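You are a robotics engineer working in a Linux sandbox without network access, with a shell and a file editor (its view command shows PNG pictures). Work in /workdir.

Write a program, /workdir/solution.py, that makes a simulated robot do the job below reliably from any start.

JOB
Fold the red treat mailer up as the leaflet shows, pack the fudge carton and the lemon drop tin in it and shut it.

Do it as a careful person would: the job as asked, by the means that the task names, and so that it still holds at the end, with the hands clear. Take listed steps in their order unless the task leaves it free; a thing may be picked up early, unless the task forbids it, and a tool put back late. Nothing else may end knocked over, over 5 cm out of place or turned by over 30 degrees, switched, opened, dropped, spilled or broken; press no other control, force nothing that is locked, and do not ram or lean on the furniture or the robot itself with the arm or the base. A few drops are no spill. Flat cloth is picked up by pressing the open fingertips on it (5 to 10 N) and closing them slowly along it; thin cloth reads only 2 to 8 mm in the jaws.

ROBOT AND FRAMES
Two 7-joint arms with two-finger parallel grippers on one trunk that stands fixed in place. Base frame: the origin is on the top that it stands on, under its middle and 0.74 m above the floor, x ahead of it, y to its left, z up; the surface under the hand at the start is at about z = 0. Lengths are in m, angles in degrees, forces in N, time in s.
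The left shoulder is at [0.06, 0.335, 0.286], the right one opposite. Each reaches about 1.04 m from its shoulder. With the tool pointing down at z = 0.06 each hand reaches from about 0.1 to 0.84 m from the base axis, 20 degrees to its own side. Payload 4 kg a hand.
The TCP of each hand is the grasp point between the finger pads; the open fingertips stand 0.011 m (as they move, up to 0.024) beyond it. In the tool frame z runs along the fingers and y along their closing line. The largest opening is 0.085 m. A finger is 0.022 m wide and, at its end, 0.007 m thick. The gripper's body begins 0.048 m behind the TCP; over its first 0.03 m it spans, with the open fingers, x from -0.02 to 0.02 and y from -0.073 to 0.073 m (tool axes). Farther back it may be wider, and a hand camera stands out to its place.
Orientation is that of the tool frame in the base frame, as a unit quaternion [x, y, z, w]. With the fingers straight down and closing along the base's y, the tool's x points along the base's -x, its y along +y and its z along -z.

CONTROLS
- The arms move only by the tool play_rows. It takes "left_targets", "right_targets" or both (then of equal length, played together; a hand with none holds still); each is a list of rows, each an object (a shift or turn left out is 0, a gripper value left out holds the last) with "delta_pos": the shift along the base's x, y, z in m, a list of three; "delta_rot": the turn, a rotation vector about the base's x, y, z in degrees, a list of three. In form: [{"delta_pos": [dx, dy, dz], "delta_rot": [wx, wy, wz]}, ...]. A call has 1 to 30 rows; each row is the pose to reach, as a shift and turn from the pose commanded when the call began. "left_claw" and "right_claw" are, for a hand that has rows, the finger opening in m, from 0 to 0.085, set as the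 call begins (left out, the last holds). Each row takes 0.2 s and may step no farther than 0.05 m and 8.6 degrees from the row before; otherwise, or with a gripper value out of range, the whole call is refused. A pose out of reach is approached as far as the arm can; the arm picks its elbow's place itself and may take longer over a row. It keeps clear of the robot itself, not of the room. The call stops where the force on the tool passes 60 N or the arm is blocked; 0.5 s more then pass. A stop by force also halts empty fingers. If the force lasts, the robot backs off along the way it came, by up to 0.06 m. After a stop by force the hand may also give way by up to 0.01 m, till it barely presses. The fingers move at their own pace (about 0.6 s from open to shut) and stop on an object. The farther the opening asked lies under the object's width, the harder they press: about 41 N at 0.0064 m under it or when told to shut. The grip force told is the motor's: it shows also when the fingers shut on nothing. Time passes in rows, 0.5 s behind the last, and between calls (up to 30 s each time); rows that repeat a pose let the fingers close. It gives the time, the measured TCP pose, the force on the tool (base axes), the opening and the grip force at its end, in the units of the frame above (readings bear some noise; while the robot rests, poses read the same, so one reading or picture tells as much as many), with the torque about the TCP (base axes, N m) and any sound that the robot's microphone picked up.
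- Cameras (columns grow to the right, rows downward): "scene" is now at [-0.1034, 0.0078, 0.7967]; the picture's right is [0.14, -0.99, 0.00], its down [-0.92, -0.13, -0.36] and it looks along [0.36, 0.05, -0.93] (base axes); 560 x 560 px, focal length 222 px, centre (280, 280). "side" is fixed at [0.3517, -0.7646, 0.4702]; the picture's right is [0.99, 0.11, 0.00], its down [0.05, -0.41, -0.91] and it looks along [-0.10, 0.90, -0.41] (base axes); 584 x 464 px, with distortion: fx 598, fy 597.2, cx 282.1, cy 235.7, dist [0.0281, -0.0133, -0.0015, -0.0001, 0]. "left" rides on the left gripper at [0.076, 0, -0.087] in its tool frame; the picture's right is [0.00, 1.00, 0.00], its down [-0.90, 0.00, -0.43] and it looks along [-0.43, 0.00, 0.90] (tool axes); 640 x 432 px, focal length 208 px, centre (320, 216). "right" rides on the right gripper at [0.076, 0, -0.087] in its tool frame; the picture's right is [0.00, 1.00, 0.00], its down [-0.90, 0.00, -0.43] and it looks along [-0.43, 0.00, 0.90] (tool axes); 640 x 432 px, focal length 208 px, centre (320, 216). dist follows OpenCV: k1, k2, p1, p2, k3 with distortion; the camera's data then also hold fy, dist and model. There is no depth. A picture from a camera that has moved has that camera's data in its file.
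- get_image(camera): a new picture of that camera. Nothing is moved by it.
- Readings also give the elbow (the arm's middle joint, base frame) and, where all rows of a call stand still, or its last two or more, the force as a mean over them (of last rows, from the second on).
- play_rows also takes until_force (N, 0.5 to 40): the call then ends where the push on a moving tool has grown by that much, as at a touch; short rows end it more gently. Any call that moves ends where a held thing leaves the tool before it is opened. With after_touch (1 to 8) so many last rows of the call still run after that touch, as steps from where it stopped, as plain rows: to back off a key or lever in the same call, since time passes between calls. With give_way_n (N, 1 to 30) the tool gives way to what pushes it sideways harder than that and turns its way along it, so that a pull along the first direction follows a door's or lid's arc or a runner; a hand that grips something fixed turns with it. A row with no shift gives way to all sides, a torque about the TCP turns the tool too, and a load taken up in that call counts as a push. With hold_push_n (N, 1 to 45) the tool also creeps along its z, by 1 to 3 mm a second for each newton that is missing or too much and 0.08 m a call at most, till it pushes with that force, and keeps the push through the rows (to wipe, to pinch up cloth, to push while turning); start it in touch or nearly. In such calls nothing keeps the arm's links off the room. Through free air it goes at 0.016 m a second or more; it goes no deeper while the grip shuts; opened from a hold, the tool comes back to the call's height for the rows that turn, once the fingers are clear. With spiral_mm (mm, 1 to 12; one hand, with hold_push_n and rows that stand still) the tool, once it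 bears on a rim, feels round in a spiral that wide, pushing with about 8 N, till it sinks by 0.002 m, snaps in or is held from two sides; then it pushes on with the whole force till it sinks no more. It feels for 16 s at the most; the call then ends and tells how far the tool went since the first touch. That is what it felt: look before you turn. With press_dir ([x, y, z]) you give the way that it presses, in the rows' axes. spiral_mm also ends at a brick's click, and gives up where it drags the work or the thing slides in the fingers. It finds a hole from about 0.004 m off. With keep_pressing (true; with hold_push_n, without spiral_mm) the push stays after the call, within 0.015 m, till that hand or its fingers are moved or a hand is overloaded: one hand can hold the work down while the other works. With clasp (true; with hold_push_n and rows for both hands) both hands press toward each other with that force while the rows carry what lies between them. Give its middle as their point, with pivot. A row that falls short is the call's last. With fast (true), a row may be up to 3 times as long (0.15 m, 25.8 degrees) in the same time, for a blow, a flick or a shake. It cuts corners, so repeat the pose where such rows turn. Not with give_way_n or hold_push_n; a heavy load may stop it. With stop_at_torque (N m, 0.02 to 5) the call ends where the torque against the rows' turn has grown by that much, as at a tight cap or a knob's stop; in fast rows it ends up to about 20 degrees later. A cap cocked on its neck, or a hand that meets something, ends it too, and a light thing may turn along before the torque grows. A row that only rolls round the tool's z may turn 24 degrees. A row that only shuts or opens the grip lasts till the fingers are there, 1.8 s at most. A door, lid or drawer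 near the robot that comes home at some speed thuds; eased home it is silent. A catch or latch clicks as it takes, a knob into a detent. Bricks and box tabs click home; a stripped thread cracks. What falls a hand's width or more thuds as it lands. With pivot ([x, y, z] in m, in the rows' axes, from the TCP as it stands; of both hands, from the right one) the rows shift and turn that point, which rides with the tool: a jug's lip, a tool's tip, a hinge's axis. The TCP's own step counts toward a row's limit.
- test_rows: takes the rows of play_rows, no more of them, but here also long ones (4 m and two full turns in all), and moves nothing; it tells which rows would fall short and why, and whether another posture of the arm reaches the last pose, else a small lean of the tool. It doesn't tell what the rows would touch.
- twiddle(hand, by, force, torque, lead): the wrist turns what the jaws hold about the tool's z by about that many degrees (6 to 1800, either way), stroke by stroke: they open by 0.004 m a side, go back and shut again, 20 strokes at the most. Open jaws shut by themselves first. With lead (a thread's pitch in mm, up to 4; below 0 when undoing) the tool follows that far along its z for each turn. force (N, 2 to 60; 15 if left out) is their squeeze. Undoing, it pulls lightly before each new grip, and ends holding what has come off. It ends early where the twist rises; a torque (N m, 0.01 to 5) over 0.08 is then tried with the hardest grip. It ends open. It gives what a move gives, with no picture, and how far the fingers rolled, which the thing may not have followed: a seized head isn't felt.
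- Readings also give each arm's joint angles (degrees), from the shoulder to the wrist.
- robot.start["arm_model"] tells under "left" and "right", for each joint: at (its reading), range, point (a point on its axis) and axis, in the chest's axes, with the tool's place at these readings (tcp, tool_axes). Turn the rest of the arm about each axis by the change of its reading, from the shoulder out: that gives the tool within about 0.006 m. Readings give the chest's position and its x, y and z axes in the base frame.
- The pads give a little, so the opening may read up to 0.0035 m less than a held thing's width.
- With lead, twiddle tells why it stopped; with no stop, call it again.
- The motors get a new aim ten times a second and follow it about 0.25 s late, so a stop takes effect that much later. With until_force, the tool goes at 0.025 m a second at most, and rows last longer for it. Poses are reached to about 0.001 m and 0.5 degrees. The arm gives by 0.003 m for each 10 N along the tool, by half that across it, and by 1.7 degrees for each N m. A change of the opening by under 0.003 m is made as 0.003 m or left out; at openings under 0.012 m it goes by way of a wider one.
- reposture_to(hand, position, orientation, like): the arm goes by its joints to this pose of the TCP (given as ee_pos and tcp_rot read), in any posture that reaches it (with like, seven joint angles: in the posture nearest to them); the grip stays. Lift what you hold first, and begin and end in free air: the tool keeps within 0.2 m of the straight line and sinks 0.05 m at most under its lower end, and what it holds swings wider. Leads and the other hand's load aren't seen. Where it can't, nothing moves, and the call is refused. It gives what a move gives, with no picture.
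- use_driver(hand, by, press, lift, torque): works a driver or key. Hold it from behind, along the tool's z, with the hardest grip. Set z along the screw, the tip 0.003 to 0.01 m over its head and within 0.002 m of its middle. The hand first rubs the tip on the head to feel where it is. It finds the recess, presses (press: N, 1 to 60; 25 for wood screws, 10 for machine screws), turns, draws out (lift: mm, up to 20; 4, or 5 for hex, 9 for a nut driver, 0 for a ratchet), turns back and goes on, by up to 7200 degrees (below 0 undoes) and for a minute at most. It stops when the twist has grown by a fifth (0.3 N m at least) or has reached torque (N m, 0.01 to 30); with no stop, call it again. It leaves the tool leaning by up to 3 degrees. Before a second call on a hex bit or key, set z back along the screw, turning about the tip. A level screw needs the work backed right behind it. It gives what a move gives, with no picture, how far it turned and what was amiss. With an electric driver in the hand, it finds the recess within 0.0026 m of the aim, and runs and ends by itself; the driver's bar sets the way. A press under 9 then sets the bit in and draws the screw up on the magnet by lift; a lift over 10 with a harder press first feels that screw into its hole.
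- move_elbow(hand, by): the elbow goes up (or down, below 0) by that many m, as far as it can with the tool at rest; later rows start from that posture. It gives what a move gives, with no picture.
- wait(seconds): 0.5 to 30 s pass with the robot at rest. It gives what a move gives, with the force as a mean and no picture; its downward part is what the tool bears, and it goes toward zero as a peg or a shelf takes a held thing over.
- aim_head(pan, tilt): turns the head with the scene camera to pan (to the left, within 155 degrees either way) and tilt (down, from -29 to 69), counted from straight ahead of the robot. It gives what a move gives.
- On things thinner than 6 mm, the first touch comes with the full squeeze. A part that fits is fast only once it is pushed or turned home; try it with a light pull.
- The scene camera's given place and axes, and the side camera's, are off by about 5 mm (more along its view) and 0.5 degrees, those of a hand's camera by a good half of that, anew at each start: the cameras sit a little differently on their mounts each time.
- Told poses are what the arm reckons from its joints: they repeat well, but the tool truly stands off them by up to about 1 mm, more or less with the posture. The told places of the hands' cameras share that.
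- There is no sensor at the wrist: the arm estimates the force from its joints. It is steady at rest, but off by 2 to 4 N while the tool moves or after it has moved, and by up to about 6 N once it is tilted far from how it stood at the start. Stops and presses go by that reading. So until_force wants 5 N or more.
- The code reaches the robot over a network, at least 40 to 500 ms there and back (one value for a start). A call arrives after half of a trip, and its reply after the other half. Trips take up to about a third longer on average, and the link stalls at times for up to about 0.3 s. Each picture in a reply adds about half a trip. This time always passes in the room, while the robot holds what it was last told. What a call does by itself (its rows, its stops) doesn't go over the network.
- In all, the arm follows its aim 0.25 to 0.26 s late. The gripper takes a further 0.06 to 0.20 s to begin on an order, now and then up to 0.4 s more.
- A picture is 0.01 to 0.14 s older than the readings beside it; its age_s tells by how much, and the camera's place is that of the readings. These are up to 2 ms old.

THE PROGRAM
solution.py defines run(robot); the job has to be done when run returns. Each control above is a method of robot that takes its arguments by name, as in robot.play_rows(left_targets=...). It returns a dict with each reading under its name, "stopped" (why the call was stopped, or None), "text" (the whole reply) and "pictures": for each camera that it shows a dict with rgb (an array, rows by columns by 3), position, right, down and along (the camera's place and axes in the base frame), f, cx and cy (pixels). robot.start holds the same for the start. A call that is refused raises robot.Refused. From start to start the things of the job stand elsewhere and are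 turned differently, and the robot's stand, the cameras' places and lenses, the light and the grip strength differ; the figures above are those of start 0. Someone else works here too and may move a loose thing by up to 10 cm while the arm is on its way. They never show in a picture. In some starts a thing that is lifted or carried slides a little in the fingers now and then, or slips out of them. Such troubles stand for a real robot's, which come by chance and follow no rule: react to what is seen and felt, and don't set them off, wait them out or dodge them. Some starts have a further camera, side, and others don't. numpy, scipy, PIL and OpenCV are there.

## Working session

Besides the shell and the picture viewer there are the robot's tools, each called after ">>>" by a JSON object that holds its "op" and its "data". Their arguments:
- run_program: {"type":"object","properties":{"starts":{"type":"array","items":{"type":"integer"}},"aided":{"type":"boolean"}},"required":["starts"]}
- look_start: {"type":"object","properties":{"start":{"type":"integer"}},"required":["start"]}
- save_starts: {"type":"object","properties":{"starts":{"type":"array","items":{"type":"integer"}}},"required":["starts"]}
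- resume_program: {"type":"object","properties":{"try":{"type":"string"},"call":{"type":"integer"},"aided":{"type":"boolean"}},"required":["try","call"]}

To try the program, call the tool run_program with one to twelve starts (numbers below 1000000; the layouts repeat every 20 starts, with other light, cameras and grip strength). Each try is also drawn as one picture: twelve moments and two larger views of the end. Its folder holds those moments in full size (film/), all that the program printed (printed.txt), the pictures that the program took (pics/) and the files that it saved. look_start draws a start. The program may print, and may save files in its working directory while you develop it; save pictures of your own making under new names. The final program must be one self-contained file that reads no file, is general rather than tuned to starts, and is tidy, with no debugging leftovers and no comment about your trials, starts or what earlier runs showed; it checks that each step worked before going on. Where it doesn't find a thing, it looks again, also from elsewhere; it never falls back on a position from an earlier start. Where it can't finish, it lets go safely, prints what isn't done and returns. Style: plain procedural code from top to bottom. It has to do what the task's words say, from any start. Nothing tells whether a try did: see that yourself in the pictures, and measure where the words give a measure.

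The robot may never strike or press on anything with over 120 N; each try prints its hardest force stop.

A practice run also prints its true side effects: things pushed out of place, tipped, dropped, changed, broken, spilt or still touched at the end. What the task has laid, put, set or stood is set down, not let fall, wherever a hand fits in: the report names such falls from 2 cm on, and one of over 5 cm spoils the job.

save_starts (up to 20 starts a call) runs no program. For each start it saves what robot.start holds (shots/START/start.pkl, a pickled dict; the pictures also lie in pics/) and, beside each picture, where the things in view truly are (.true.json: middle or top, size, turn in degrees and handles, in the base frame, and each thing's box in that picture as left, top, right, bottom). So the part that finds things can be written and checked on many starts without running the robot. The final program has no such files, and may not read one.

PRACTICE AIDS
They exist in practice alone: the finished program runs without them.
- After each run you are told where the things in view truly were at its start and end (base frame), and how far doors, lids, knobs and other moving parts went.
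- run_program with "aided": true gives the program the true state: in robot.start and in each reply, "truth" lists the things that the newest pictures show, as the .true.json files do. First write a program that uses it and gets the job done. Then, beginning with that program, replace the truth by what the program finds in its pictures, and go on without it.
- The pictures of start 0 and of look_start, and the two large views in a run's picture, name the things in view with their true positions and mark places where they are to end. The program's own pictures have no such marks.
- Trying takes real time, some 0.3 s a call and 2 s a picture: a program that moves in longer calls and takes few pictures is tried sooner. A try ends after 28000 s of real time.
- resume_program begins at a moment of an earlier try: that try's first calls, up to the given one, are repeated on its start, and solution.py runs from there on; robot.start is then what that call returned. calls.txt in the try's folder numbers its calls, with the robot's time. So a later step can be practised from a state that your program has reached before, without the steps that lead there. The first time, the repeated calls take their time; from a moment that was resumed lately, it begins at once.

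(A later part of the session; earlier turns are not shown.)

```bash
cd /workdir && sed -n 1150,1492p solution.py
```

```text
        fly({hand: way((236, 110, 27, 0))})
        locate()
    raise GiveUp("a side flap does not come up")


def roll_side(side):
    """Roll the inner wall over the ears and pinch it to the outer wall; gives how thick the whole wall then is."""
    hand = hand_at(side)
    fly({hand: [side_pose(side, 165, 80, 42, 4, 85), side_pose(side, 155, 32, 48, 4, 85)]}, jaws={hand: 85})
    go(hand, [side_pose(side, x, z, 48, 4, 85) for x, z in ((124, 21), (114, 28), (105, 32), (95, 34))], 70.0)
    for jaws in (77, 69, 61, 54, 48, 42, 36, 30):
        lean, aside = np.interp(jaws, [12, 42, 50], [0, 38, 48]), np.interp(jaws, [12, 50], [22, 4])
        go(hand, [side_pose(side, 95.5, 34, lean, aside, jaws)], 60.0, jaws=jaws)

    # The tab has to ride over the floor, which takes a pinch low down.
    go(hand, [side_pose(side, 95.5, 28, 9, 20, 30), side_pose(side, 95.5, 20, 0, 22, 30)], 40.0)
    for jaws in (24, 18, 12):
        go(hand, [side_pose(side, 95.5, 20, 0, 22, jaws)], 60.0, jaws=jaws)
    for attempt in range(4):
        set_jaws(hand, 0)
        if opening(hand) < 10.5:
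            break
        set_jaws(hand, opening(hand) + 5)
    go(hand, [side_pose(side, 94, 12, 0, 22, 9)], 20.0)
    thickness = opening(hand)
    go(hand, [side_pose(side, 94.5, 17, 0, 22, 9)], 30.0, jaws=20)
    fly({hand: [side_pose(side, 90, 76, 0, 22)]}, 100.0)
    return thickness


def close_side(side):
    """Roll that side's wall and press it home from above, until its tab clicks into the floor."""
    hand, mark, clicks = hand_at(side), MARKS[side], state["clicks"]
    for attempt in range(3):
        if 8 < roll_side(side) < 10.5:
            set_jaws(hand, 0, 0.2)
            press(hand, side_pose(side, 89, 66, 0, 22), 28)
        fly({hand: [side_pose(side, 89, 80, 0, 22)]})
        state["folds"].update({"outer" + mark: 90, "top" + mark: 94, "inner" + mark: 86})
        if state["clicks"] > clicks:
            return
        fly({hand: [side_pose(side, 150, 118, 18, 10)]})
        locate()
    raise GiveUp("the tab of a side wall does not click home")


def hold_side(side):
    """Pinch a finished side wall."""
    hand = hand_at(side)
    for attempt in range(3):
        set_jaws(hand, 36, 0.2)
        go(hand, [side_pose(side, 90, 80, 0, 22, y=-14), side_pose(side, 90, 30, 0, 22)], 120.0)
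        set_jaws(hand, 0)
        if holds_card(hand):
            return
        set_jaws(hand, 50)
        fly({hand: [side_pose(side, 90, 90, 0, 22, y=-14)]}, 120.0)
        locate()
    raise GiveUp("the side wall does not come into the fingers")


def fold_sides():
    """The hands take turns: one holds the box while the other works on its own end."""
    locate("back", "lid")
    hold_lid(1, 77, 82)
    let_front_wall_go(-1)
    slide_box(1, SIDES_POSE + (0, 30, 0))
    curl_side(-1)
    hold_lid(-1, 87, 92)
    move_lid(1, 87, 92)
    let_lid_go(1)
    slide_box(-1, SIDES_POSE + (0, -30, 0))
    curl_side(1)
    close_side(1)
    hold_side(1)
    move_lid(-1, 89, 90)
    let_lid_go(-1)
    slide_box(1, SIDES_POSE + (0, 30, 0))
    close_side(-1)
    set_jaws("left", 26, 0.2)
    fly({hand_at(end): [raised(state["pose"][hand_at(end)], 55), side_pose(end, 150, 130, 15, 15)] for end in (1, -1)})
    state["folds"].update(back=89.5, lid=0)
    locate("lid")


# ---------------------------------------------------------------- packing

# Where each item is to lie along the box, toward the packing hand's end, and the marks it has to keep between.
BERTHS = {"carton": (27.0, -23.5, 77.5), "tin": (-49.5, -77.5, -16.0)}


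def sweep_rim(side):
    """Push an item that has fallen onto that end's wall off it, and its raised end down to the floor."""
    hand = hand_at(side)
    way = [side_pose(side, x, z, 0, 22, y=15) for x, z in ((135, 115), (135, 67), (66, 67), (66, 24))]
    fly({hand: over(hand, way[0], 150)}, jaws={hand: 0})
    move_lid(-side, 89.5, 90)
    for pose in way[1:]:
        go(hand, [pose], 25.0, until_force=10)
    fly({hand: [raised(state["pose"][hand], 80)]})


def put_in(side, name):
    """That end's hand fetches an item and sets it down in the box, while the other bends the lid out of its way."""
    hand, x = hand_at(side), side * BERTHS[name][0]
    while hemmed_in(name):
        if side * (state["box"] - state["shift"])[1] < -60:
            raise GiveUp("the %s lies too near the box to be picked up" % name)
        slide_box(-side, state["box"] - state["shift"] - (0, 60 * side, 0))
    move_lid(-side, 89.5, 64, 1)
    pitch = pick(hand, name)
    if pitch is not None:
        way = [at(hand, (along, 1, z), 90 - 90 * side, (pitch * side, 0), jaws=WIDTHS[name])
               for along, z in ((175 * side, 40), (160 * side, 108), (x, 108), (x, 30), (x, 8 + pitch / 5))]
        if not set_down(hand, name, [raised(state["pose"][hand], 30)] + way[:-1], way[-1]) and hemmed_in(name):
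            sweep_rim(side)


def items_in_box(side):
    """From above, the places of the items that lie in the box, in its frame."""
    hand = hand_at(side)
    fly({hand: over(hand, at(hand, (15 * side, -30, 160), -90), 184)})
    move_lid(-side, 89.5, 90)
    locate()
    view, = look(hand)
    seen = {name: item_near(view, "packed " + name, state["box"], 62) for name in BERTHS}
    places = {name: seen_from_box(place) for name, place in seen.items() if place is not None}
    return {name: place for name, place in places.items() if (np.abs(place[:2]) < (84, 48)).all()}


def out_of_berth(side, name, place):
    """How far an item at this place reaches into the other's berth or under the lid's flaps to come."""
    along, across = ((place[:2] + turned(ITEMS[name][0], place[2])) * (side, 1)).T
    return max(BERTHS[name][1] - along.min(), along.max() - BERTHS[name][2], -43 - across.min())


def drag_item(side, name, place):
    """Shift an item in the box to its berth by pressing the fingertips on its top."""
    hand, give = hand_at(side), 2.0
    shift = np.array([side * BERTHS[name][0] - place[0], max(-place[1], 0)])

    def on_top(z):
        return at(hand, (place[0], np.clip(place[1] - 5, -15, 4), z), 90 - 90 * side)
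    move_lid(-side, 89.5, 64, 1)
    fly({hand: [on_top(150), on_top(70)]}, jaws={hand: 0})
    go(hand, [on_top(12)], 25.0, until_force=8)
    start = raised(state["pose"][hand], -2.5)
    end = start + np.r_[turned(shift * (1 + give / np.linalg.norm(shift)), state["box"][2]), 0, 0, 0, 0]
    go(hand, [start, end], 15.0, pause=0.4)
    fly({hand: [raised(end, 50)]}, 60.0)


def pack_items(side):
    hand, places, tried = hand_at(side), {}, set()
    hold_lid(-side, 89.5, 90)
    fly({hand: [outside(side, -20, 100, 0, 170)]})
    slide_box(-side, SIDES_POSE + (0, 50 * side, 25 * side))
    for attempt in range(14):
        astray = {name: out_of_berth(side, name, place) - 0.25 * attempt for name, place in places.items()}
        missing = [name for name in BERTHS if name not in places]
        if max(astray.values(), default=0) > 0:
            name = max(astray, key=astray.get)
            drag_item(side, name, places[name])
        elif missing:
            if missing[0] in tried:
                find_items(missing[:1], [hand])
            tried.add(missing[0])
            put_in(side, missing[0])
        else:
            fly({hand: over(hand, outside(side, -20, 100, 10, 170), 150)})
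            return
        places = items_in_box(side)
    raise GiveUp("the items do not come to lie flat in the box")


# ---------------------------------------------------------------- the lid's wings

LID_HINGE = np.array([51.4, 59.6])


def wing_pose(side, angle, clear=0.0):
    """Shut fingers on the outer face of a lid wing that is folded by this angle."""
    lean = (np.interp(angle, [30, 110], [35, 50]) * side, np.interp(angle, [0, 110], [0, -22]))
    along, normal = np.r_[unit(-angle) * (side, 1), 0], np.r_[unit(90 - angle) * (side, 1), 0]
    facing = orientation([0, 0, 0, 90 - 90 * side, *lean]).inv().apply(normal)
    thick = max(np.abs(facing[:2]) @ (11, 7), np.abs(facing[:2]) @ (10, 12) + 6.5 * facing[2])
    spot = np.interp(angle, [40, 100, 150], [36, 27, 32]) * along + (thick + CARD / 2 + clear) * normal
    return at(hand_at(side), spot + (82.0 * side, 51.4, 103), 90 - 90 * side, lean)


def fold_wing(side):
    """Sweep the wing round, well past square, so that it springs back to square; the other hand holds the lid."""
    hand, name = hand_at(side), "wing" + MARKS[side]
    for attempt in range(3):
        move_lid(-side, 89.5, 90, 4)
        fly({hand: [outside(side, 30, 106, 30, 165), outside(side, 78, 106, 30, 165), wing_pose(side, 0, 16)]},
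            jaws={hand: 0})
        go(hand, [wing_pose(side, angle) for angle in np.linspace(0, 162, 14)], 70.0, pause=3.0)
        fly({hand: [wing_pose(side, 130), wing_pose(side, 105), wing_pose(side, 80, 8),
                    outside(side, 20, 106, 30, 165)]}, 150.0)
        move_lid(-side, 89.5, 90)
        if measure_fold(name, look("scene"), (0, 30, 90)) == 90:
            return
        locate()
    raise GiveUp("a wing of the lid does not stay folded in")


def straighten_tuck(side):
    """Push the tuck flap upright, out of the way of a grip on the lid from above."""
    hand = hand_at(side)
    way = [at(hand, (15 * side, *(LID_HINGE + (-9, 99.7) + 36 * unit(angle))), 90 - 90 * side, (20 * side, -35))
           for angle in (180, 150, 120, 100, 82)]
    fly({hand: [outside(side, -35, 165, 25, 150), way[0]]})
    go(hand, way, 60.0, pause=1.0)
    fly({hand: way[2::-2]})
    state["folds"]["tuck"] = 25


def fold_wings(side):
    slide_box(-side, SIDES_POSE + (0, -20 * side, 0))
    fold_wing(side)
    straighten_tuck(side)
    hold_lid(side, 89.5, 90, TOP)
    let_lid_go(-side)
    slide_box(side, SIDES_POSE + (0, 20 * side, 0))
    fold_wing(-side)


# ---------------------------------------------------------------- shutting

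def tuck_pose(hand, lid, fold, reach):
    """Shut fingers on the tuck flap, 'reach' from its crease; the lid stands at 90 and is shut at 180."""
    spot = LID_HINGE + 99.7 * unit(lid) + CARD / 2 * unit(lid + fold - 90) + reach * unit(lid + fold)
    return at(hand, (0, *spot), -90, (0, -np.interp(fold, [30, 100], [28, 42])), nose=(-11, 0))


def hinge_pose(side, lean, away=0.0):
    """Shut fingers against the back wall; as the hand rocks forward, its knuckle takes the lid down."""
    y = np.interp(lean, [0, 30], [52.5, 54.0]) + away + 21 * np.tan(np.radians(max(-lean, 0)))
    tip = np.array([y, 40.0]) - 6.5 * unit(90 - lean)
    return at(hand_at(side), (0, *tip), 90 - 90 * side, (0, lean), nose=(0, 11.8 * side))


def press_lid_home(hand):
    """Press on the lid's front edge until the flaps have settled, and draw the hand back."""
    pose = at(hand, (0, -47, 60.5), -90)
    if go(hand, [raised(pose, 3)], 25.0, until_force=20) and press(hand, pose, 12):
        go(hand, [state["pose"][hand]], pause=6.0)
    fly({hand: [at(hand, (0, -47, 110), -90), at(hand, (0, -140, 190), -90), lookout(hand)]})


def lower_lid(side):
    """That end's hand backs the box and lowers the lid while the other guides the tuck flap in."""
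    back, front = hand_at(side), hand_at(-side)

    def before(y, z, lean=42):
        return at(front, (0, y, z), -90, (0, -lean), nose=(-11, 0))
    fly({back: [at(back, (50 * side, 150, 215), 90 - 90 * side, (10 * side, 25)), raised(hinge_pose(side, 38, 45), 50),
                hinge_pose(side, 38, 12)],
         front: [before(-130, 200, 20), before(-95, 80), before(-66, 44)]}, jaws={back: 0, front: 0})
    together({back: [hinge_pose(side, 38, away) for away in (8, 4, 0)],
              front: [before(y, 44) for y in (-62, -58, -54)]})
    go(back, [hinge_pose(side, lean) for lean in (28, 18, 8, 0, -6, -13)], 50.0)

    # The tuck flap is bent under until its edge hangs inside the front wall, and then goes down with the lid.
    way = [tuck_pose(front, 142, fold, 40) for fold in (10, 30, 50, 65, 80, 95, 108, 120)]
    fly({front: [before(-100, 60), before(-115, 150, 30), raised(way[0], 15)]})
    go(front, way, 50.0)
    steps = (-17, 146, 120, 37), (-21, 150, 119, 33), (-25, 154, 117, 27), (-28, 157, 114, 23), (-28, 157, 114, 23)
    together({back: [hinge_pose(side, step[0]) for step in steps],
              front: [tuck_pose(front, *step[1:]) for step in steps]})

    fly({front: [before(-62, 80), before(-66, 112), before(-40, 114)]}, 120.0)
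    go(front, [before(-36, 98)], 40.0)
    together({front: in_rows(state["pose"][front], [before(-37, 88, 30), at(front, (0, -47, 72), -90)], 100.0, 10),
              back: [hinge_pose(side, lean) for lean in np.linspace(-26, 20, 10)]})
    press_lid_home(front)
    fly({back: [hinge_pose(side, 20, 20), at(back, (0, 150, 170), 90 - 90 * side, (0, 10)), lookout(back)]})


def shut_lid(side):
    """Turn the box so that one arm is behind it and one before it, and shut it."""
    fly({hand_at(-side): [outside(-side, 0, 235, 0, 160)]})
    slide_box(side, np.array([395.0, 15 * side, 90 - 90 * side]))
    move_lid(side, 89.5, 97)
    let_lid_go(side)
    state["folds"].update(lid=0, tuck=20)
    for attempt in range(4):
        if state["folds"]["lid"] < 65:
            locate("lid", "tuck")
            lower_lid(side)
        else:
            locate("lid")
            fly({hand_at(-side): [at(hand_at(-side), (0, -47, 110), -90)]})
            press_lid_home(hand_at(-side))
        state["folds"].update(tuck=90)
        if measure_fold("lid", angles=range(0, 96, 3)) >= 86:
            return
        state["folds"].update(tuck=90 if state["folds"]["lid"] >= 65 else 60)
    raise GiveUp("the lid does not stay shut")


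# ---------------------------------------------------------------- the job

def let_go():
    """Set down an item that is still held, open the fingers a little and draw both hands back."""
    state["pose"] = {hand: measured(hand) for hand in HANDS}
    for hand in sorted(HANDS, key=holds_card):
        try:
            if opening(hand) > 30 and state["reading"][hand + "_grasp_force"] > 18:
                carry(hand, [raised(state["pose"][hand], 10 - state["pose"][hand][2])], 25.0, until_force=7)
            set_jaws(hand, min(opening(hand) + 12, 85))
            back = state["pose"][hand] + np.r_[orientation(state["pose"][hand]).apply([0, 0, -70]), 0, 0, 0]
            go(hand, [back, raised(back, max(250 - back[2], 0))], 80.0)
        except (GiveUp, state["robot"].Refused) as trouble:
            print("The %s hand could not be drawn back: %s" % (hand, trouble))


def run(robot):
    state.update(robot=robot, reading=robot.start, arms=robot.start["arm_model"], pose={}, clicks=0, shift=np.zeros(3),
                 folds={}, items={}, grips={}, mounts={camera: np.zeros(6) for camera in ("scene", *HANDS)})
    state["pose"] = {hand: measured(hand) for hand in HANDS}
    to_do = ["folding the mailer up", "packing the carton and the tin", "shutting the lid"]
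    try:
        view = survey()
        find_items(WIDTHS)
        side, state["shift"] = choose_side(view)
        park_items(side)
        place_blank()
        fold_front_wall()
        fold_back_wall()
        turn_box()
        fold_all_ears()
        fold_sides()
        del to_do[0]
        pack_items(side)
        del to_do[0]
        fold_wings(side)
        shut_lid(side)
        print("The mailer is folded, packed and shut.")
    except (GiveUp, robot.Refused) as trouble:
        let_go()
        print("Stopped because %s. Not done: %s." % (trouble, ", ".join(to_do)))
```

```bash
cd /workdir && cat > seq.py <<'EOF'
import sys,glob,re
for d in sorted(glob.glob('runs/%s_*'%sys.argv[1])):
    L=[l.split() for l in open(d+'/calls.txt')]
    s=''.join({'play_rows':'p','get_image':'i','reposture_to':'R','aim_head':'h'}.get(l[3],'?') for l in L)
    s=re.sub(r'p+',lambda m:str(len(m.group())),s)
    s=re.sub(r'i+',lambda m:' abcdefghi'[len(m.group())] ,s)
    print(d[-9:],s)
EOF
python3 seq.py 099; ls runs/099_start1110/pics | tail -40; cat dev/mont.py
```

```text
start1110 hRRb1c1c1a7c1a7f1c3cRR1c14a3c12a1R12d5a1R1Rc4cR1c8e5R1c1c8h6c3c6f7c3c6f32c24c24c5c2a5a1a8d8d2a8d3c5a9c5a2c3c17c
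start1131 hRRb1c1c1a6c1a7c1a7f1c3c1c2cRR1c14a2c11a1R12d5a1R1Rc4cR1c8e5R1c1c8h6c3c6f7c3c6f30c24c5c2a8d2a9d2c5a9c5a2c3c17c
start1152 hRRb1c1c1a7c1a7f1c2cRR1c13a3c12a1R12d5a1R1Rc4cR1c8e5R1c1c8h6c3c6f7c3c6f29c25c5c2a8d2a8d2c6a9c5a2c3c17c
start1174 hRRb1c1c1a7f1c3cRR1c13a3c12a1R12d5a1R1Rc4cR1c8e5R1c1c8h6c3c6f7c3c6f29c24c5c2a9d2a9d2c5a9c5a2c3c17c
start1195 hRRb1c1c1a7c1a7f1c4c1c2cRR1c14a2c12a1R13d5a1R1Rc4cR1c8e5R1c1c8h6c3c6f7c3c6f29c24c5c2a8d2a9d2c5a9c5a2c3c17c
start1216 hRRb1c1c1a7f1c2c1c2cRR1c14a3c12a1R12d5a1R1Rc4cR1c8e5R1c1c8h6c3c6f7c3c6f29c24c5c2a8d2a9d2c5a9c5a2c3c16c
start1237 hRRb1c1c1a7c1a7f1c3cRR1c13a3c12a1R12d5a1R1Rc4cR1c8e5R1c1c8h6c3c6f7c3c6f29c25c5c2a8d2a9d2c5a9c5a2c3c17c
start1259 hRRb1c1c1a7c2a7f1c3cRR1c16a2c12a1R12d5a1R1Rc4cR1c8e5R1c1c8h6c3c6f7c3c6f30c25c5c2a8d2a8d3c5a9c5a2c3c17c
start1262 hRRb1c1c1a5a1a7c1a7f1c3cRR1c13a3c12a1R12d5a1R1Rc4cR1c8e5R1c1c8h6c3c6f7c3c6f29c24c5c2a8d2a8d2c5a9c5a2c3c17c
start1288 hRRb1c1c1a7c1a1c1a7f1c2c1c3cRR1c14a3c12a1R12d5a1R1Rc4cR1c8e5R1c1c8h6c3c6f7c3c6f29c26c5c2a8d2a8d2c6a9c5a2c3c17c
start1313 hRRb1c1c1a7f1c2cRR1c14a2c12a1R12d5a1R1Rc4cR1c8e5R1c1c8h6c3c6f7c3c6f30c25c5c2a8d2a9d2c5a9c5a2c3c17c
start1325 hRRb1c1c1a7c1a7f1c3cRR1c14a3c12a1R12d5a1R1Rc4cR1c8e5R1c1c8h6c3c6f7c3c6f30c24c5c2a8d2a8d3c5a9c5a2c3c16c
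409_left.json
409_left.png
410_right.json
410_right.png
411_right.json
411_right.png
415_scene.json
415_scene.png
416_left.json
416_left.png
417_right.json
417_right.png
423_scene.json
423_scene.png
433_scene.json
433_scene.png
434_left.json
434_left.png
435_right.json
435_right.png
441_scene.json
441_scene.png
444_scene.json
444_scene.png
445_left.json
445_left.png
446_right.json
446_right.png
450_scene.json
450_scene.png
451_left.json
451_left.png
452_right.json
452_right.png
471_scene.json
471_scene.png
472_left.json
472_left.png
473_right.json
473_right.png
import sys,glob
from PIL import Image,ImageDraw
# usage: mont.py cols width [crop=l,t,r,b] files...
cols=int(sys.argv[1]);w=int(sys.argv[2]);fs=[];crop=None
for a in sys.argv[3:]:
    if a.startswith('crop='): crop=tuple(map(int,a[5:].split(','))) if a[5:] else None
    else: fs+=[(f,crop) for f in sorted(glob.glob(a))]
ims=[]
for f,c in fs:
    im=Image.open(f).convert('RGB')
    if c: im=im.crop(c)
    im=im.resize((w,int(im.height*w/im.width)),Image.LANCZOS)
    d=ImageDraw.Draw(im);d.rectangle((0,0,150,11),fill='black');d.text((1,0),f.split('/')[1][:3]+' '+f.split('/')[-1],fill='yellow');ims.append(im)
h=max(i.height for i in ims)
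W=Image.new('RGB',(cols*w,h*((len(ims)+cols-1)//cols)))
for i,im in enumerate(ims): W.paste(im,((i%cols)*w,(i//cols)*h))
W.save('v.png')
```

```bash
cd /workdir && ls runs/099_start1110/pics/*.png | sed 's/.*\///' | tail -42 | head -26 | tr '\n' ' '; sed -n 328,385p runs/099_start1110/calls.txt | awk '{printf "%s:%s:%s ", $1,$2,substr($4,1,3)}'
```

```text
322_scene.png 323_left.png 324_right.png 350_scene.png 351_left.png 352_right.png 358_scene.png 359_left.png 360_right.png 363_right.png 369_right.png 371_right.png 381_scene.png 382_left.png 383_right.png 384_right.png 393_scene.png 394_left.png 395_right.png 396_right.png 399_right.png 408_scene.png 409_left.png 410_right.png 411_right.png 415_scene.png 328:551.0:get 329:553.1:pla 330:557.4:pla 331:557.7:get 332:559.0:pla 333:560.5:pla 334:562.7:pla 335:564.8:pla 336:566.9:pla 337:567.1:get 338:569.4:pla 339:569.7:get 340:571.0:pla 341:572.6:pla 342:574.8:pla 343:580.5:pla 344:582.1:pla 345:583.5:pla 346:587.7:pla 347:589.5:pla 348:589.7:get 349:590.1:get 350:590.5:get 351:591.0:get 352:593.2:pla 353:596.5:pla 354:599.5:pla 355:601.2:pla 356:603.0:pla 357:603.9:pla 358:607.7:pla 359:609.7:pla 360:609.9:get 361:610.3:get 362:610.7:get 363:611.3:get 364:613.4:pla 365:616.9:pla 366:617.2:get 367:618.6:pla 368:620.2:pla 369:622.1:pla 370:628.3:pla 371:629.8:pla 372:631.2:pla 373:635.1:pla 374:637.0:pla 375:637.2:get 376:637.6:get 377:638.0:get 378:638.6:get 379:642.5:pla 380:643.4:pla 381:645.4:pla 382:645.6:get 383:646.0:get 384:646.4:get 385:647.7:pla 
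```

```bash
cd /workdir && python3 dev/mont.py 3 520 runs/099_start1110/pics/360_right.png runs/099_start1110/pics/363_right.png runs/099_start1110/pics/369_right.png runs/099_start1110/pics/371_right.png runs/099_start1110/pics/384_right.png runs/099_start1110/pics/396_right.png runs/099_start1110/pics/399_right.png runs/099_start1110/pics/411_right.png runs/099_start1110/pics/417_right.png
```

```text
(no output)
```

View /workdir/v.png

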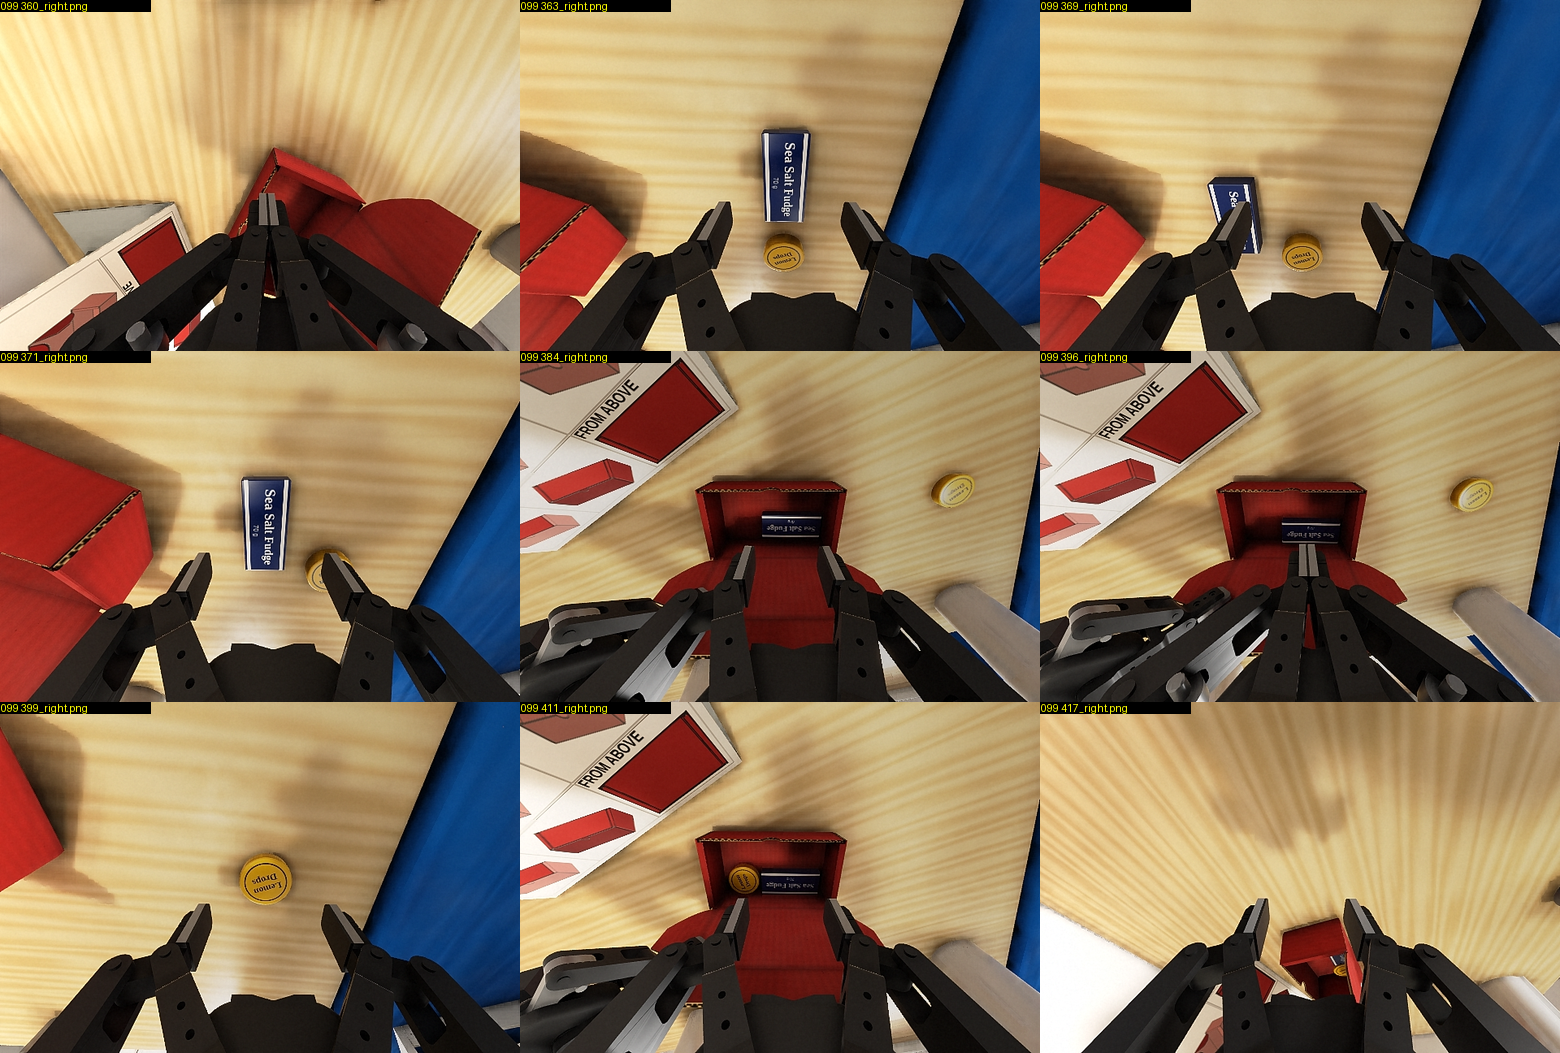

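```bash
cd /workdir && P=runs/099_start1110/pics; python3 dev/mont.py 4 400 crop=160,60,480,300 $P/411_right.png $P/417_right.png $P/434_left.png $P/435_right.png $P/445_left.png $P/446_right.png $P/451_left.png $P/452_right.png crop=200,170,380,305 $P/423_scene.png $P/433_scene.png $P/444_scene.png $P/450_scene.png; sed -n 385,440p runs/099_start1110/calls.txt | awk '{printf "%s:%s:%s ", $1,$2,substr($4,1,3)}'
```

```text
385:647.7:pla 386:650.4:pla 387:657.2:pla 388:659.3:pla 389:660.2:pla 390:660.5:get 391:662.8:pla 392:666.2:pla 393:667.5:pla 394:669.8:pla 395:671.6:pla 396:673.8:pla 397:675.6:pla 398:677.2:pla 399:678.4:pla 400:678.6:get 401:679.0:get 402:679.4:get 403:680.7:pla 404:682.8:pla 405:689.6:pla 406:692.3:pla 407:693.2:pla 408:693.5:get 409:695.4:pla 410:700.9:pla 411:701.2:get 412:701.6:get 413:702.0:get 414:703.4:pla 415:705.4:pla 416:706.5:pla 417:706.8:get 418:707.2:get 419:707.6:get 420:711.5:pla 421:713.6:pla 422:716.2:pla 423:718.3:pla 424:721.9:pla 425:723.6:pla 426:725.4:pla 427:726.7:pla 428:729.5:pla 429:730.6:pla 430:732.0:pla 431:732.9:pla 432:733.9:pla 433:740.6:pla 434:741.6:pla 435:745.5:pla 436:747.9:pla 437:748.2:get 438:748.6:get 439:748.9:get 
```

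View /workdir/v.png

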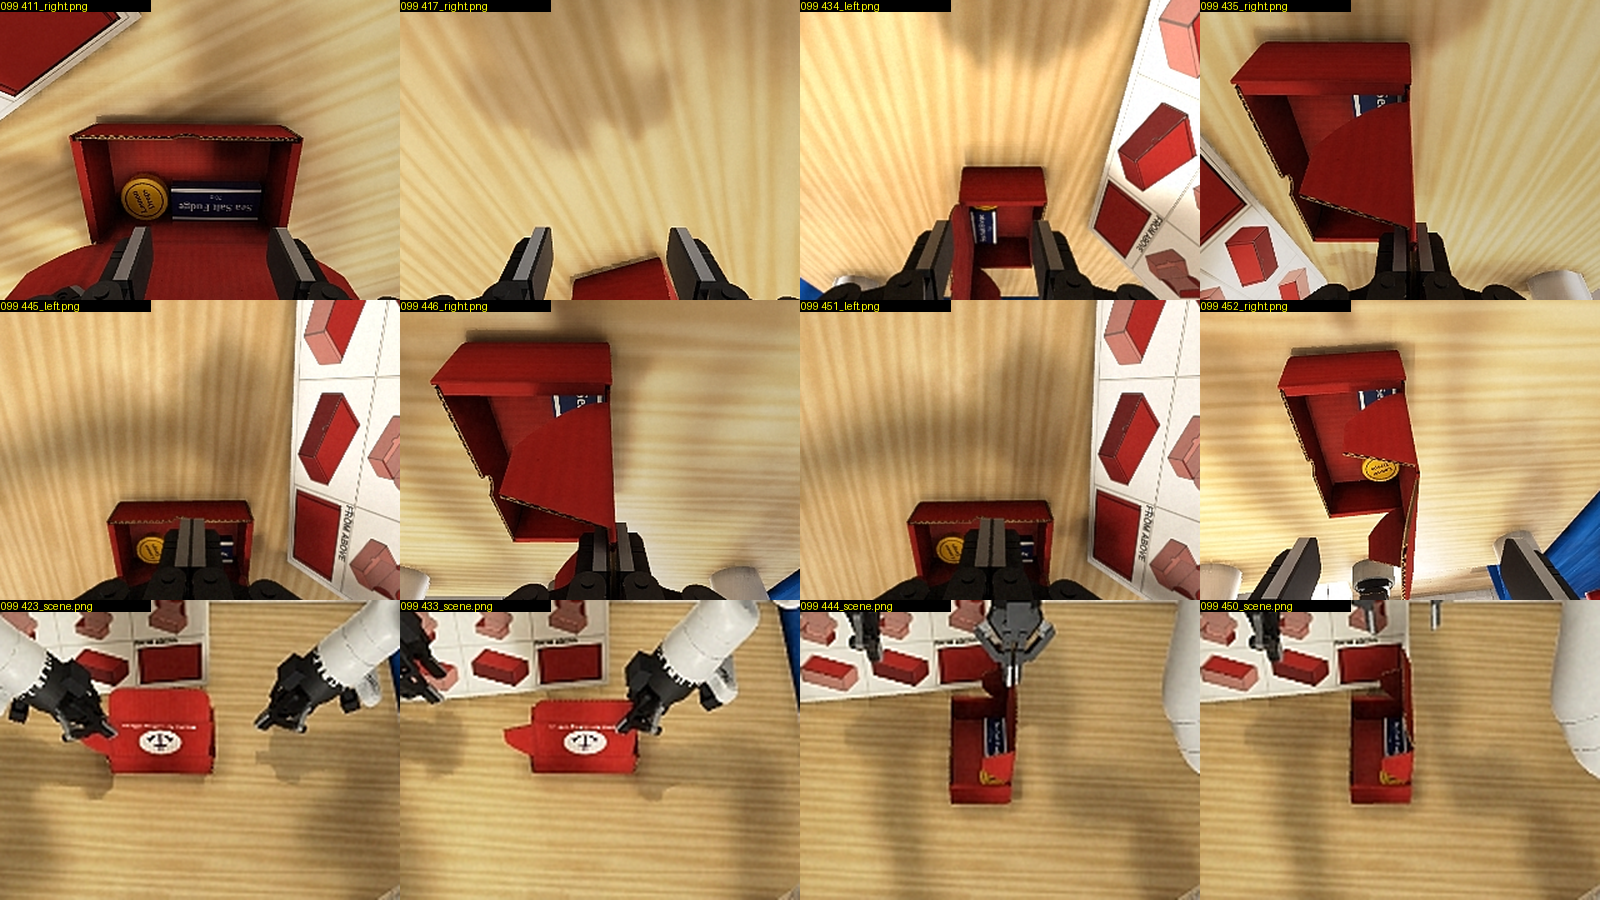

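```bash
cd /workdir && tail -c 120 dev/p3_items.py | cat -A | tail -4; head -3 dev/p4_place.py | cat -A; tail -c 100 dev/p2_see.py | cat -A | tail -4; cat final.py
```

```text
) * (0.4, 0.4, 0, 0, 0, 0), across], pose)$
        find_items(WIDTHS)$
    raise GiveUp("the items cannot be set aside")$
$
# ---------------------------------------------------------------- bringing the flat blank into place$
$
alues), traced)]$
    return values[:3], {**folds, **dict(zip(loose, values[3:]))}, np.array(shares)$
#!/usr/bin/env python3
# builds the tidy solution.py from dev/p*.py
import glob,re
s=''.join(open(f).read() for f in sorted(glob.glob('dev/p[0-9]_*.py')))
s=''.join(l for l in s.splitlines(True) if not re.match(r'\s*(note\w*|watch)\(',l))
s=re.sub(r'\n{4,}','\n\n\n',s)
open('solution.py','w').write(s)
compile(s,'solution.py','exec')
assert not re.search(r'\b(note\w*|watch|err|say|item_error|truth)\(',s)
print(len(s.splitlines()),'lines, longest',max(map(len,s.splitlines())))
```

```bash
cd /workdir && echo >> dev/p3_items.py && python3 final.py && diff final_v6.py solution.py; cp solution.py final_v7.py; grep -n -B3 '^# -----' solution.py | awk 'NR%5==2 || NR%5==3' | grep -v -- '-$'
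```

```text
1493 lines, longest 120
653a654
> 
12-from scipy.spatial.transform import Rotation
```

>>> {"op": "run_program", "data": {"starts": [1400,1421,1443,1464,1486,1507,1529,1558,1570,1593,1602,1634]}}

```text
start 1400: the program ran to its end; ended at 734 s after 444 calls; force stops 0; side effects: none; picture: runs/100_start1400/film.png
truly, at the start (base frame, m): red treat mailer middle [0.297, 0.115, 0.002], turned -28.0 degrees; fudge carton middle [0.249, -0.233, 0.009], turned -180.0 degrees; red treat mailer inside top [0.299, 0.119, 0.003], turned -28.0 degrees; lemon drop tin middle [0.233, -0.081, 0.009], turned 96.0 degrees; red treat mailer right lid wing middle [0.463, 0.209, 0.002], turned to 0.0 degrees (shut 90.0, open 0.0); red treat mailer lid middle [0.371, 0.256, 0.002], turned to -0.0 degrees (shut 90.0, open 0.0); red treat mailer right back ear middle [0.433, 0.133, 0.002], turned to 0.0 degrees (shut 90.0, open 0.0); red treat mailer back wall middle [0.335, 0.187, 0.002], turned to -0.0 degrees (shut 90.0, open 0.0); red treat mailer tuck flap middle [0.406, 0.323, 0.002], turned to -0.0 degrees (shut 90.0, open 0.0); red treat mailer right outer wall middle [0.405, 0.058, 0.002], turned to -0.0 degrees (shut 90.0, open 0.0); mailer leaflet middle [0.681, 0.2, 0.133], turned -91.0 degrees; red treat mailer right wall top middle [0.434, 0.043, 0.002], turned to -0.0 degrees (shut 90.0, open 0.0); red treat mailer right front ear middle [0.36, -0.007, 0.002], turned to -0.0 degrees (shut 90.0, open 0.0); red treat mailer left lid wing middle [0.28, 0.305, 0.002], turned to 0.0 degrees (shut 90.0, open 0.0); red treat mailer right inner wall middle [0.462, 0.029, 0.002], turned to -0.0 degrees (shut 90.0, open 0.0); red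 treat mailer left back ear middle [0.234, 0.238, 0.002], turned to 0.0 degrees (shut 90.0, open 0.0)
truly, at the end (base frame, m): red treat mailer middle [0.395, -0.012, 0.002], turned -179.0 degrees; fudge carton middle [0.425, -0.027, 0.012], turned -180.0 degrees; red treat mailer inside top [0.395, -0.016, 0.003], turned -179.0 degrees; lemon drop tin middle [0.345, -0.012, 0.012], turned 44.0 degrees; red treat mailer right wall top middle [0.305, -0.013, 0.059], turned to 91.2 degrees (shut 90.0, open 0.0); red treat mailer back wall middle [0.396, -0.063, 0.031], turned to 91.2 degrees (shut 90.0, open 0.0); red treat mailer lid middle [0.395, -0.013, 0.057], turned to 91.5 degrees (shut 90.0, open 0.0); red treat mailer right back ear middle [0.306, -0.042, 0.029], turned to 89.4 degrees (shut 90.0, open 0.0); red treat mailer right lid wing middle [0.314, -0.014, 0.036], turned to 91.7 degrees (shut 90.0, open 0.0); red treat mailer front wall middle [0.395, 0.04, 0.03], turned to 89.3 degrees (shut 90.0, open 0.0); red treat mailer tuck flap middle [0.395, 0.037, 0.029], turned to 88.1 degrees (shut 90.0, open 0.0); red treat mailer right inner wall middle [0.309, -0.013, 0.031], turned to 88.1 degrees (shut 90.0, open 0.0); red treat mailer right front ear middle [0.305, 0.016, 0.029], turned to 89.4 degrees (shut 90.0, open 0.0); red treat mailer right outer wall middle [0.302, -0.013, 0.031], turned to 89.5 degrees (shut 90.0, open 0.0); red treat mailer left wall top middle [0.486, -0.011, 0.059], turned to 91.7 degrees (shut 90.0, open 0.0); red treat mailer left back ear middle [0.486, -0.039, 0.029], turned to 89.4 degrees (shut 90.0, open 0.0)
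truly, parts that move: red treat mailer right lid wing turns from 90 (shut) to 0 (open) degrees: 0 at the start, -0.6 to 162.2 on the way, 91.7 at the end; red treat mailer lid turns from 90 (shut) to 0 (open) degrees: -0 at the start, -17.2 to 91.5 on the way, 91.5 at the end; red treat mailer right back ear turns from 90 (shut) to 0 (open) degrees: 0 at the start, -9.3 to 146.9 on the way, 89.4 at the end; red treat mailer back wall turns from 90 (shut) to 0 (open) degrees: -0 at the start, -0 to 140.6 on the way, 91.2 at the end; red treat mailer tuck flap turns from 90 (shut) to 0 (open) degrees: -0 at the start, -1.7 to 119.9 on the way, 88.1 at the end; red treat mailer right outer wall turns from 90 (shut) to 0 (open) degrees: -0 at the start, -0.1 to 90.5 on the way, 89.5 at the end; red treat mailer right wall top turns from 90 (shut) to 0 (open) degrees: -0 at the start, -1 to 98.5 on the way, 91.2 at the end; red treat mailer right front ear turns from 90 (shut) to 0 (open) degrees: -0 at the start, -27.2 to 160.5 on the way, 89.4 at the end
The mailer is folded, packed and shut.

start 1421: the program ran to its end; ended at 691 s after 386 calls; force stops 0; side effects: none; picture: runs/100_start1421/film.png
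truly, at the start (base frame, m): red treat mailer middle [0.201, -0.024, 0.002], turned -136.0 degrees; fudge carton middle [0.197, -0.305, 0.009], turned -114.0 degrees; red treat mailer inside top [0.204, -0.027, 0.003], turned -136.0 degrees; lemon drop tin middle [0.383, -0.338, 0.009], turned -173.0 degrees; mailer leaflet middle [0.623, -0.082, 0.133], turned -84.0 degrees; red treat mailer left lid wing middle [0.387, -0.068, 0.002], turned to 0.0 degrees (shut 90.0, open 0.0); red treat mailer tuck flap middle [0.364, -0.193, 0.002], turned to -0.0 degrees (shut 90.0, open 0.0); red treat mailer left back ear middle [0.337, -0.003, 0.002], turned to 0.0 degrees (shut 90.0, open 0.0); red treat mailer lid middle [0.312, -0.139, 0.002], turned to -0.0 degrees (shut 90.0, open 0.0); red treat mailer back wall middle [0.257, -0.082, 0.002], turned to -0.0 degrees (shut 90.0, open 0.0); red treat mailer left inner wall middle [0.335, 0.105, 0.002], turned to -0.0 degrees (shut 90.0, open 0.0); red treat mailer left wall top middle [0.313, 0.083, 0.002], turned to -0.0 degrees (shut 90.0, open 0.0); red treat mailer left outer wall middle [0.29, 0.061, 0.002], turned to -0.0 degrees (shut 90.0, open 0.0); red treat mailer right lid wing middle [0.238, -0.211, 0.002], turned to 0.0 degrees (shut 90.0, open 0.0); red treat mailer right back ear middle [0.176, -0.159, 0.002], turned to 0.0 degrees (shut 90.0, open 0.0); red treat mailer left front ear middle [0.227, 0.111, 0.002], turned to -0.0 degrees (shut 90.0, open 0.0)
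truly, at the end (base frame, m): red treat mailer middle [0.398, -0.012, 0.002], turned -179.0 degrees; fudge carton middle [0.426, -0.021, 0.012], turned -180.0 degrees; red treat mailer inside top [0.398, -0.016, 0.003], turned -179.0 degrees; lemon drop tin middle [0.345, -0.009, 0.012], turned -171.0 degrees; red treat mailer right wall top middle [0.308, -0.013, 0.059], turned to 91.3 degrees (shut 90.0, open 0.0); red treat mailer back wall middle [0.399, -0.062, 0.031], turned to 91.2 degrees (shut 90.0, open 0.0); red treat mailer lid middle [0.398, -0.012, 0.057], turned to 91.5 degrees (shut 90.0, open 0.0); red treat mailer right back ear middle [0.308, -0.041, 0.029], turned to 89.4 degrees (shut 90.0, open 0.0); red treat mailer right lid wing middle [0.316, -0.014, 0.036], turned to 91.0 degrees (shut 90.0, open 0.0); red treat mailer front wall middle [0.397, 0.04, 0.03], turned to 89.3 degrees (shut 90.0, open 0.0); red treat mailer tuck flap middle [0.397, 0.037, 0.029], turned to 88.1 degrees (shut 90.0, open 0.0); red treat mailer right inner wall middle [0.312, -0.013, 0.031], turned to 88.0 degrees (shut 90.0, open 0.0); red treat mailer right outer wall middle [0.305, -0.013, 0.031], turned to 89.5 degrees (shut 90.0, open 0.0); red treat mailer left wall top middle [0.488, -0.01, 0.059], turned to 91.9 degrees (shut 90.0, open 0.0); red treat mailer left back ear middle [0.489, -0.039, 0.029], turned to 89.5 degrees (shut 90.0, open 0.0); red treat mailer left lid wing middle [0.479, -0.011, 0.036], turned to 91.7 degrees (shut 90.0, open 0.0)
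truly, parts that move: red treat mailer left lid wing turns from 90 (shut) to 0 (open) degrees: 0 at the start, -0.2 to 161.6 on the way, 91.7 at the end; red treat mailer tuck flap turns from 90 (shut) to 0 (open) degrees: -0 at the start, -0 to 119.1 on the way, 88.1 at the end; red treat mailer left back ear turns from 90 (shut) to 0 (open) degrees: 0 at the start, -7.9 to 149 on the way, 89.5 at the end; red treat mailer lid turns from 90 (shut) to 0 (open) degrees: -0 at the start, -20.1 to 91.5 on the way, 91.5 at the end; red treat mailer back wall turns from 90 (shut) to 0 (open) degrees: -0 at the start, -0 to 140 on the way, 91.2 at the end; red treat mailer left inner wall turns from 90 (shut) to 0 (open) degrees: -0 at the start, -0 to 99.7 on the way, 87.3 at the end; red treat mailer left wall top turns from 90 (shut) to 0 (open) degrees: -0 at the start, -0 to 98.7 on the way, 91.9 at the end; red treat mailer left outer wall turns from 90 (shut) to 0 (open) degrees: -0 at the start, -0 to 90.5 on the way, 89.5 at the end
The mailer is folded, packed and shut.

start 1443: the program ran to its end; ended at 641 s after 426 calls; force stops 0; side effects: none; picture: runs/100_start1443/film.png
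truly, at the start (base frame, m): red treat mailer middle [0.322, 0.154, 0.002], turned 83.0 degrees; fudge carton middle [0.222, -0.066, 0.009], turned -23.0 degrees; red treat mailer inside top [0.318, 0.154, 0.003], turned 83.0 degrees; lemon drop tin middle [0.216, -0.198, 0.009], turned 118.0 degrees; red treat mailer right front ear middle [0.415, 0.255, 0.002], turned to -0.0 degrees (shut 90.0, open 0.0); red treat mailer right wall top middle [0.342, 0.307, 0.002], turned to -0.0 degrees (shut 90.0, open 0.0); red treat mailer right outer wall middle [0.338, 0.275, 0.002], turned to -0.0 degrees (shut 90.0, open 0.0); red treat mailer right inner wall middle [0.346, 0.338, 0.002], turned to -0.0 degrees (shut 90.0, open 0.0); red treat mailer front wall middle [0.402, 0.143, 0.002], turned to 0.0 degrees (shut 90.0, open 0.0); mailer leaflet middle [0.658, 0.115, 0.133], turned -82.0 degrees; red treat mailer left inner wall middle [0.299, -0.031, 0.002], turned to -0.0 degrees (shut 90.0, open 0.0); red treat mailer left front ear middle [0.387, 0.032, 0.002], turned to -0.0 degrees (shut 90.0, open 0.0); red treat mailer right back ear middle [0.258, 0.275, 0.002], turned to 0.0 degrees (shut 90.0, open 0.0); red treat mailer left wall top middle [0.303, 0.0, 0.002], turned to -0.0 degrees (shut 90.0, open 0.0); red treat mailer left outer wall middle [0.307, 0.032, 0.002], turned to -0.0 degrees (shut 90.0, open 0.0); red treat mailer back wall middle [0.242, 0.164, 0.002], turned to -0.0 degrees (shut 90.0, open 0.0)
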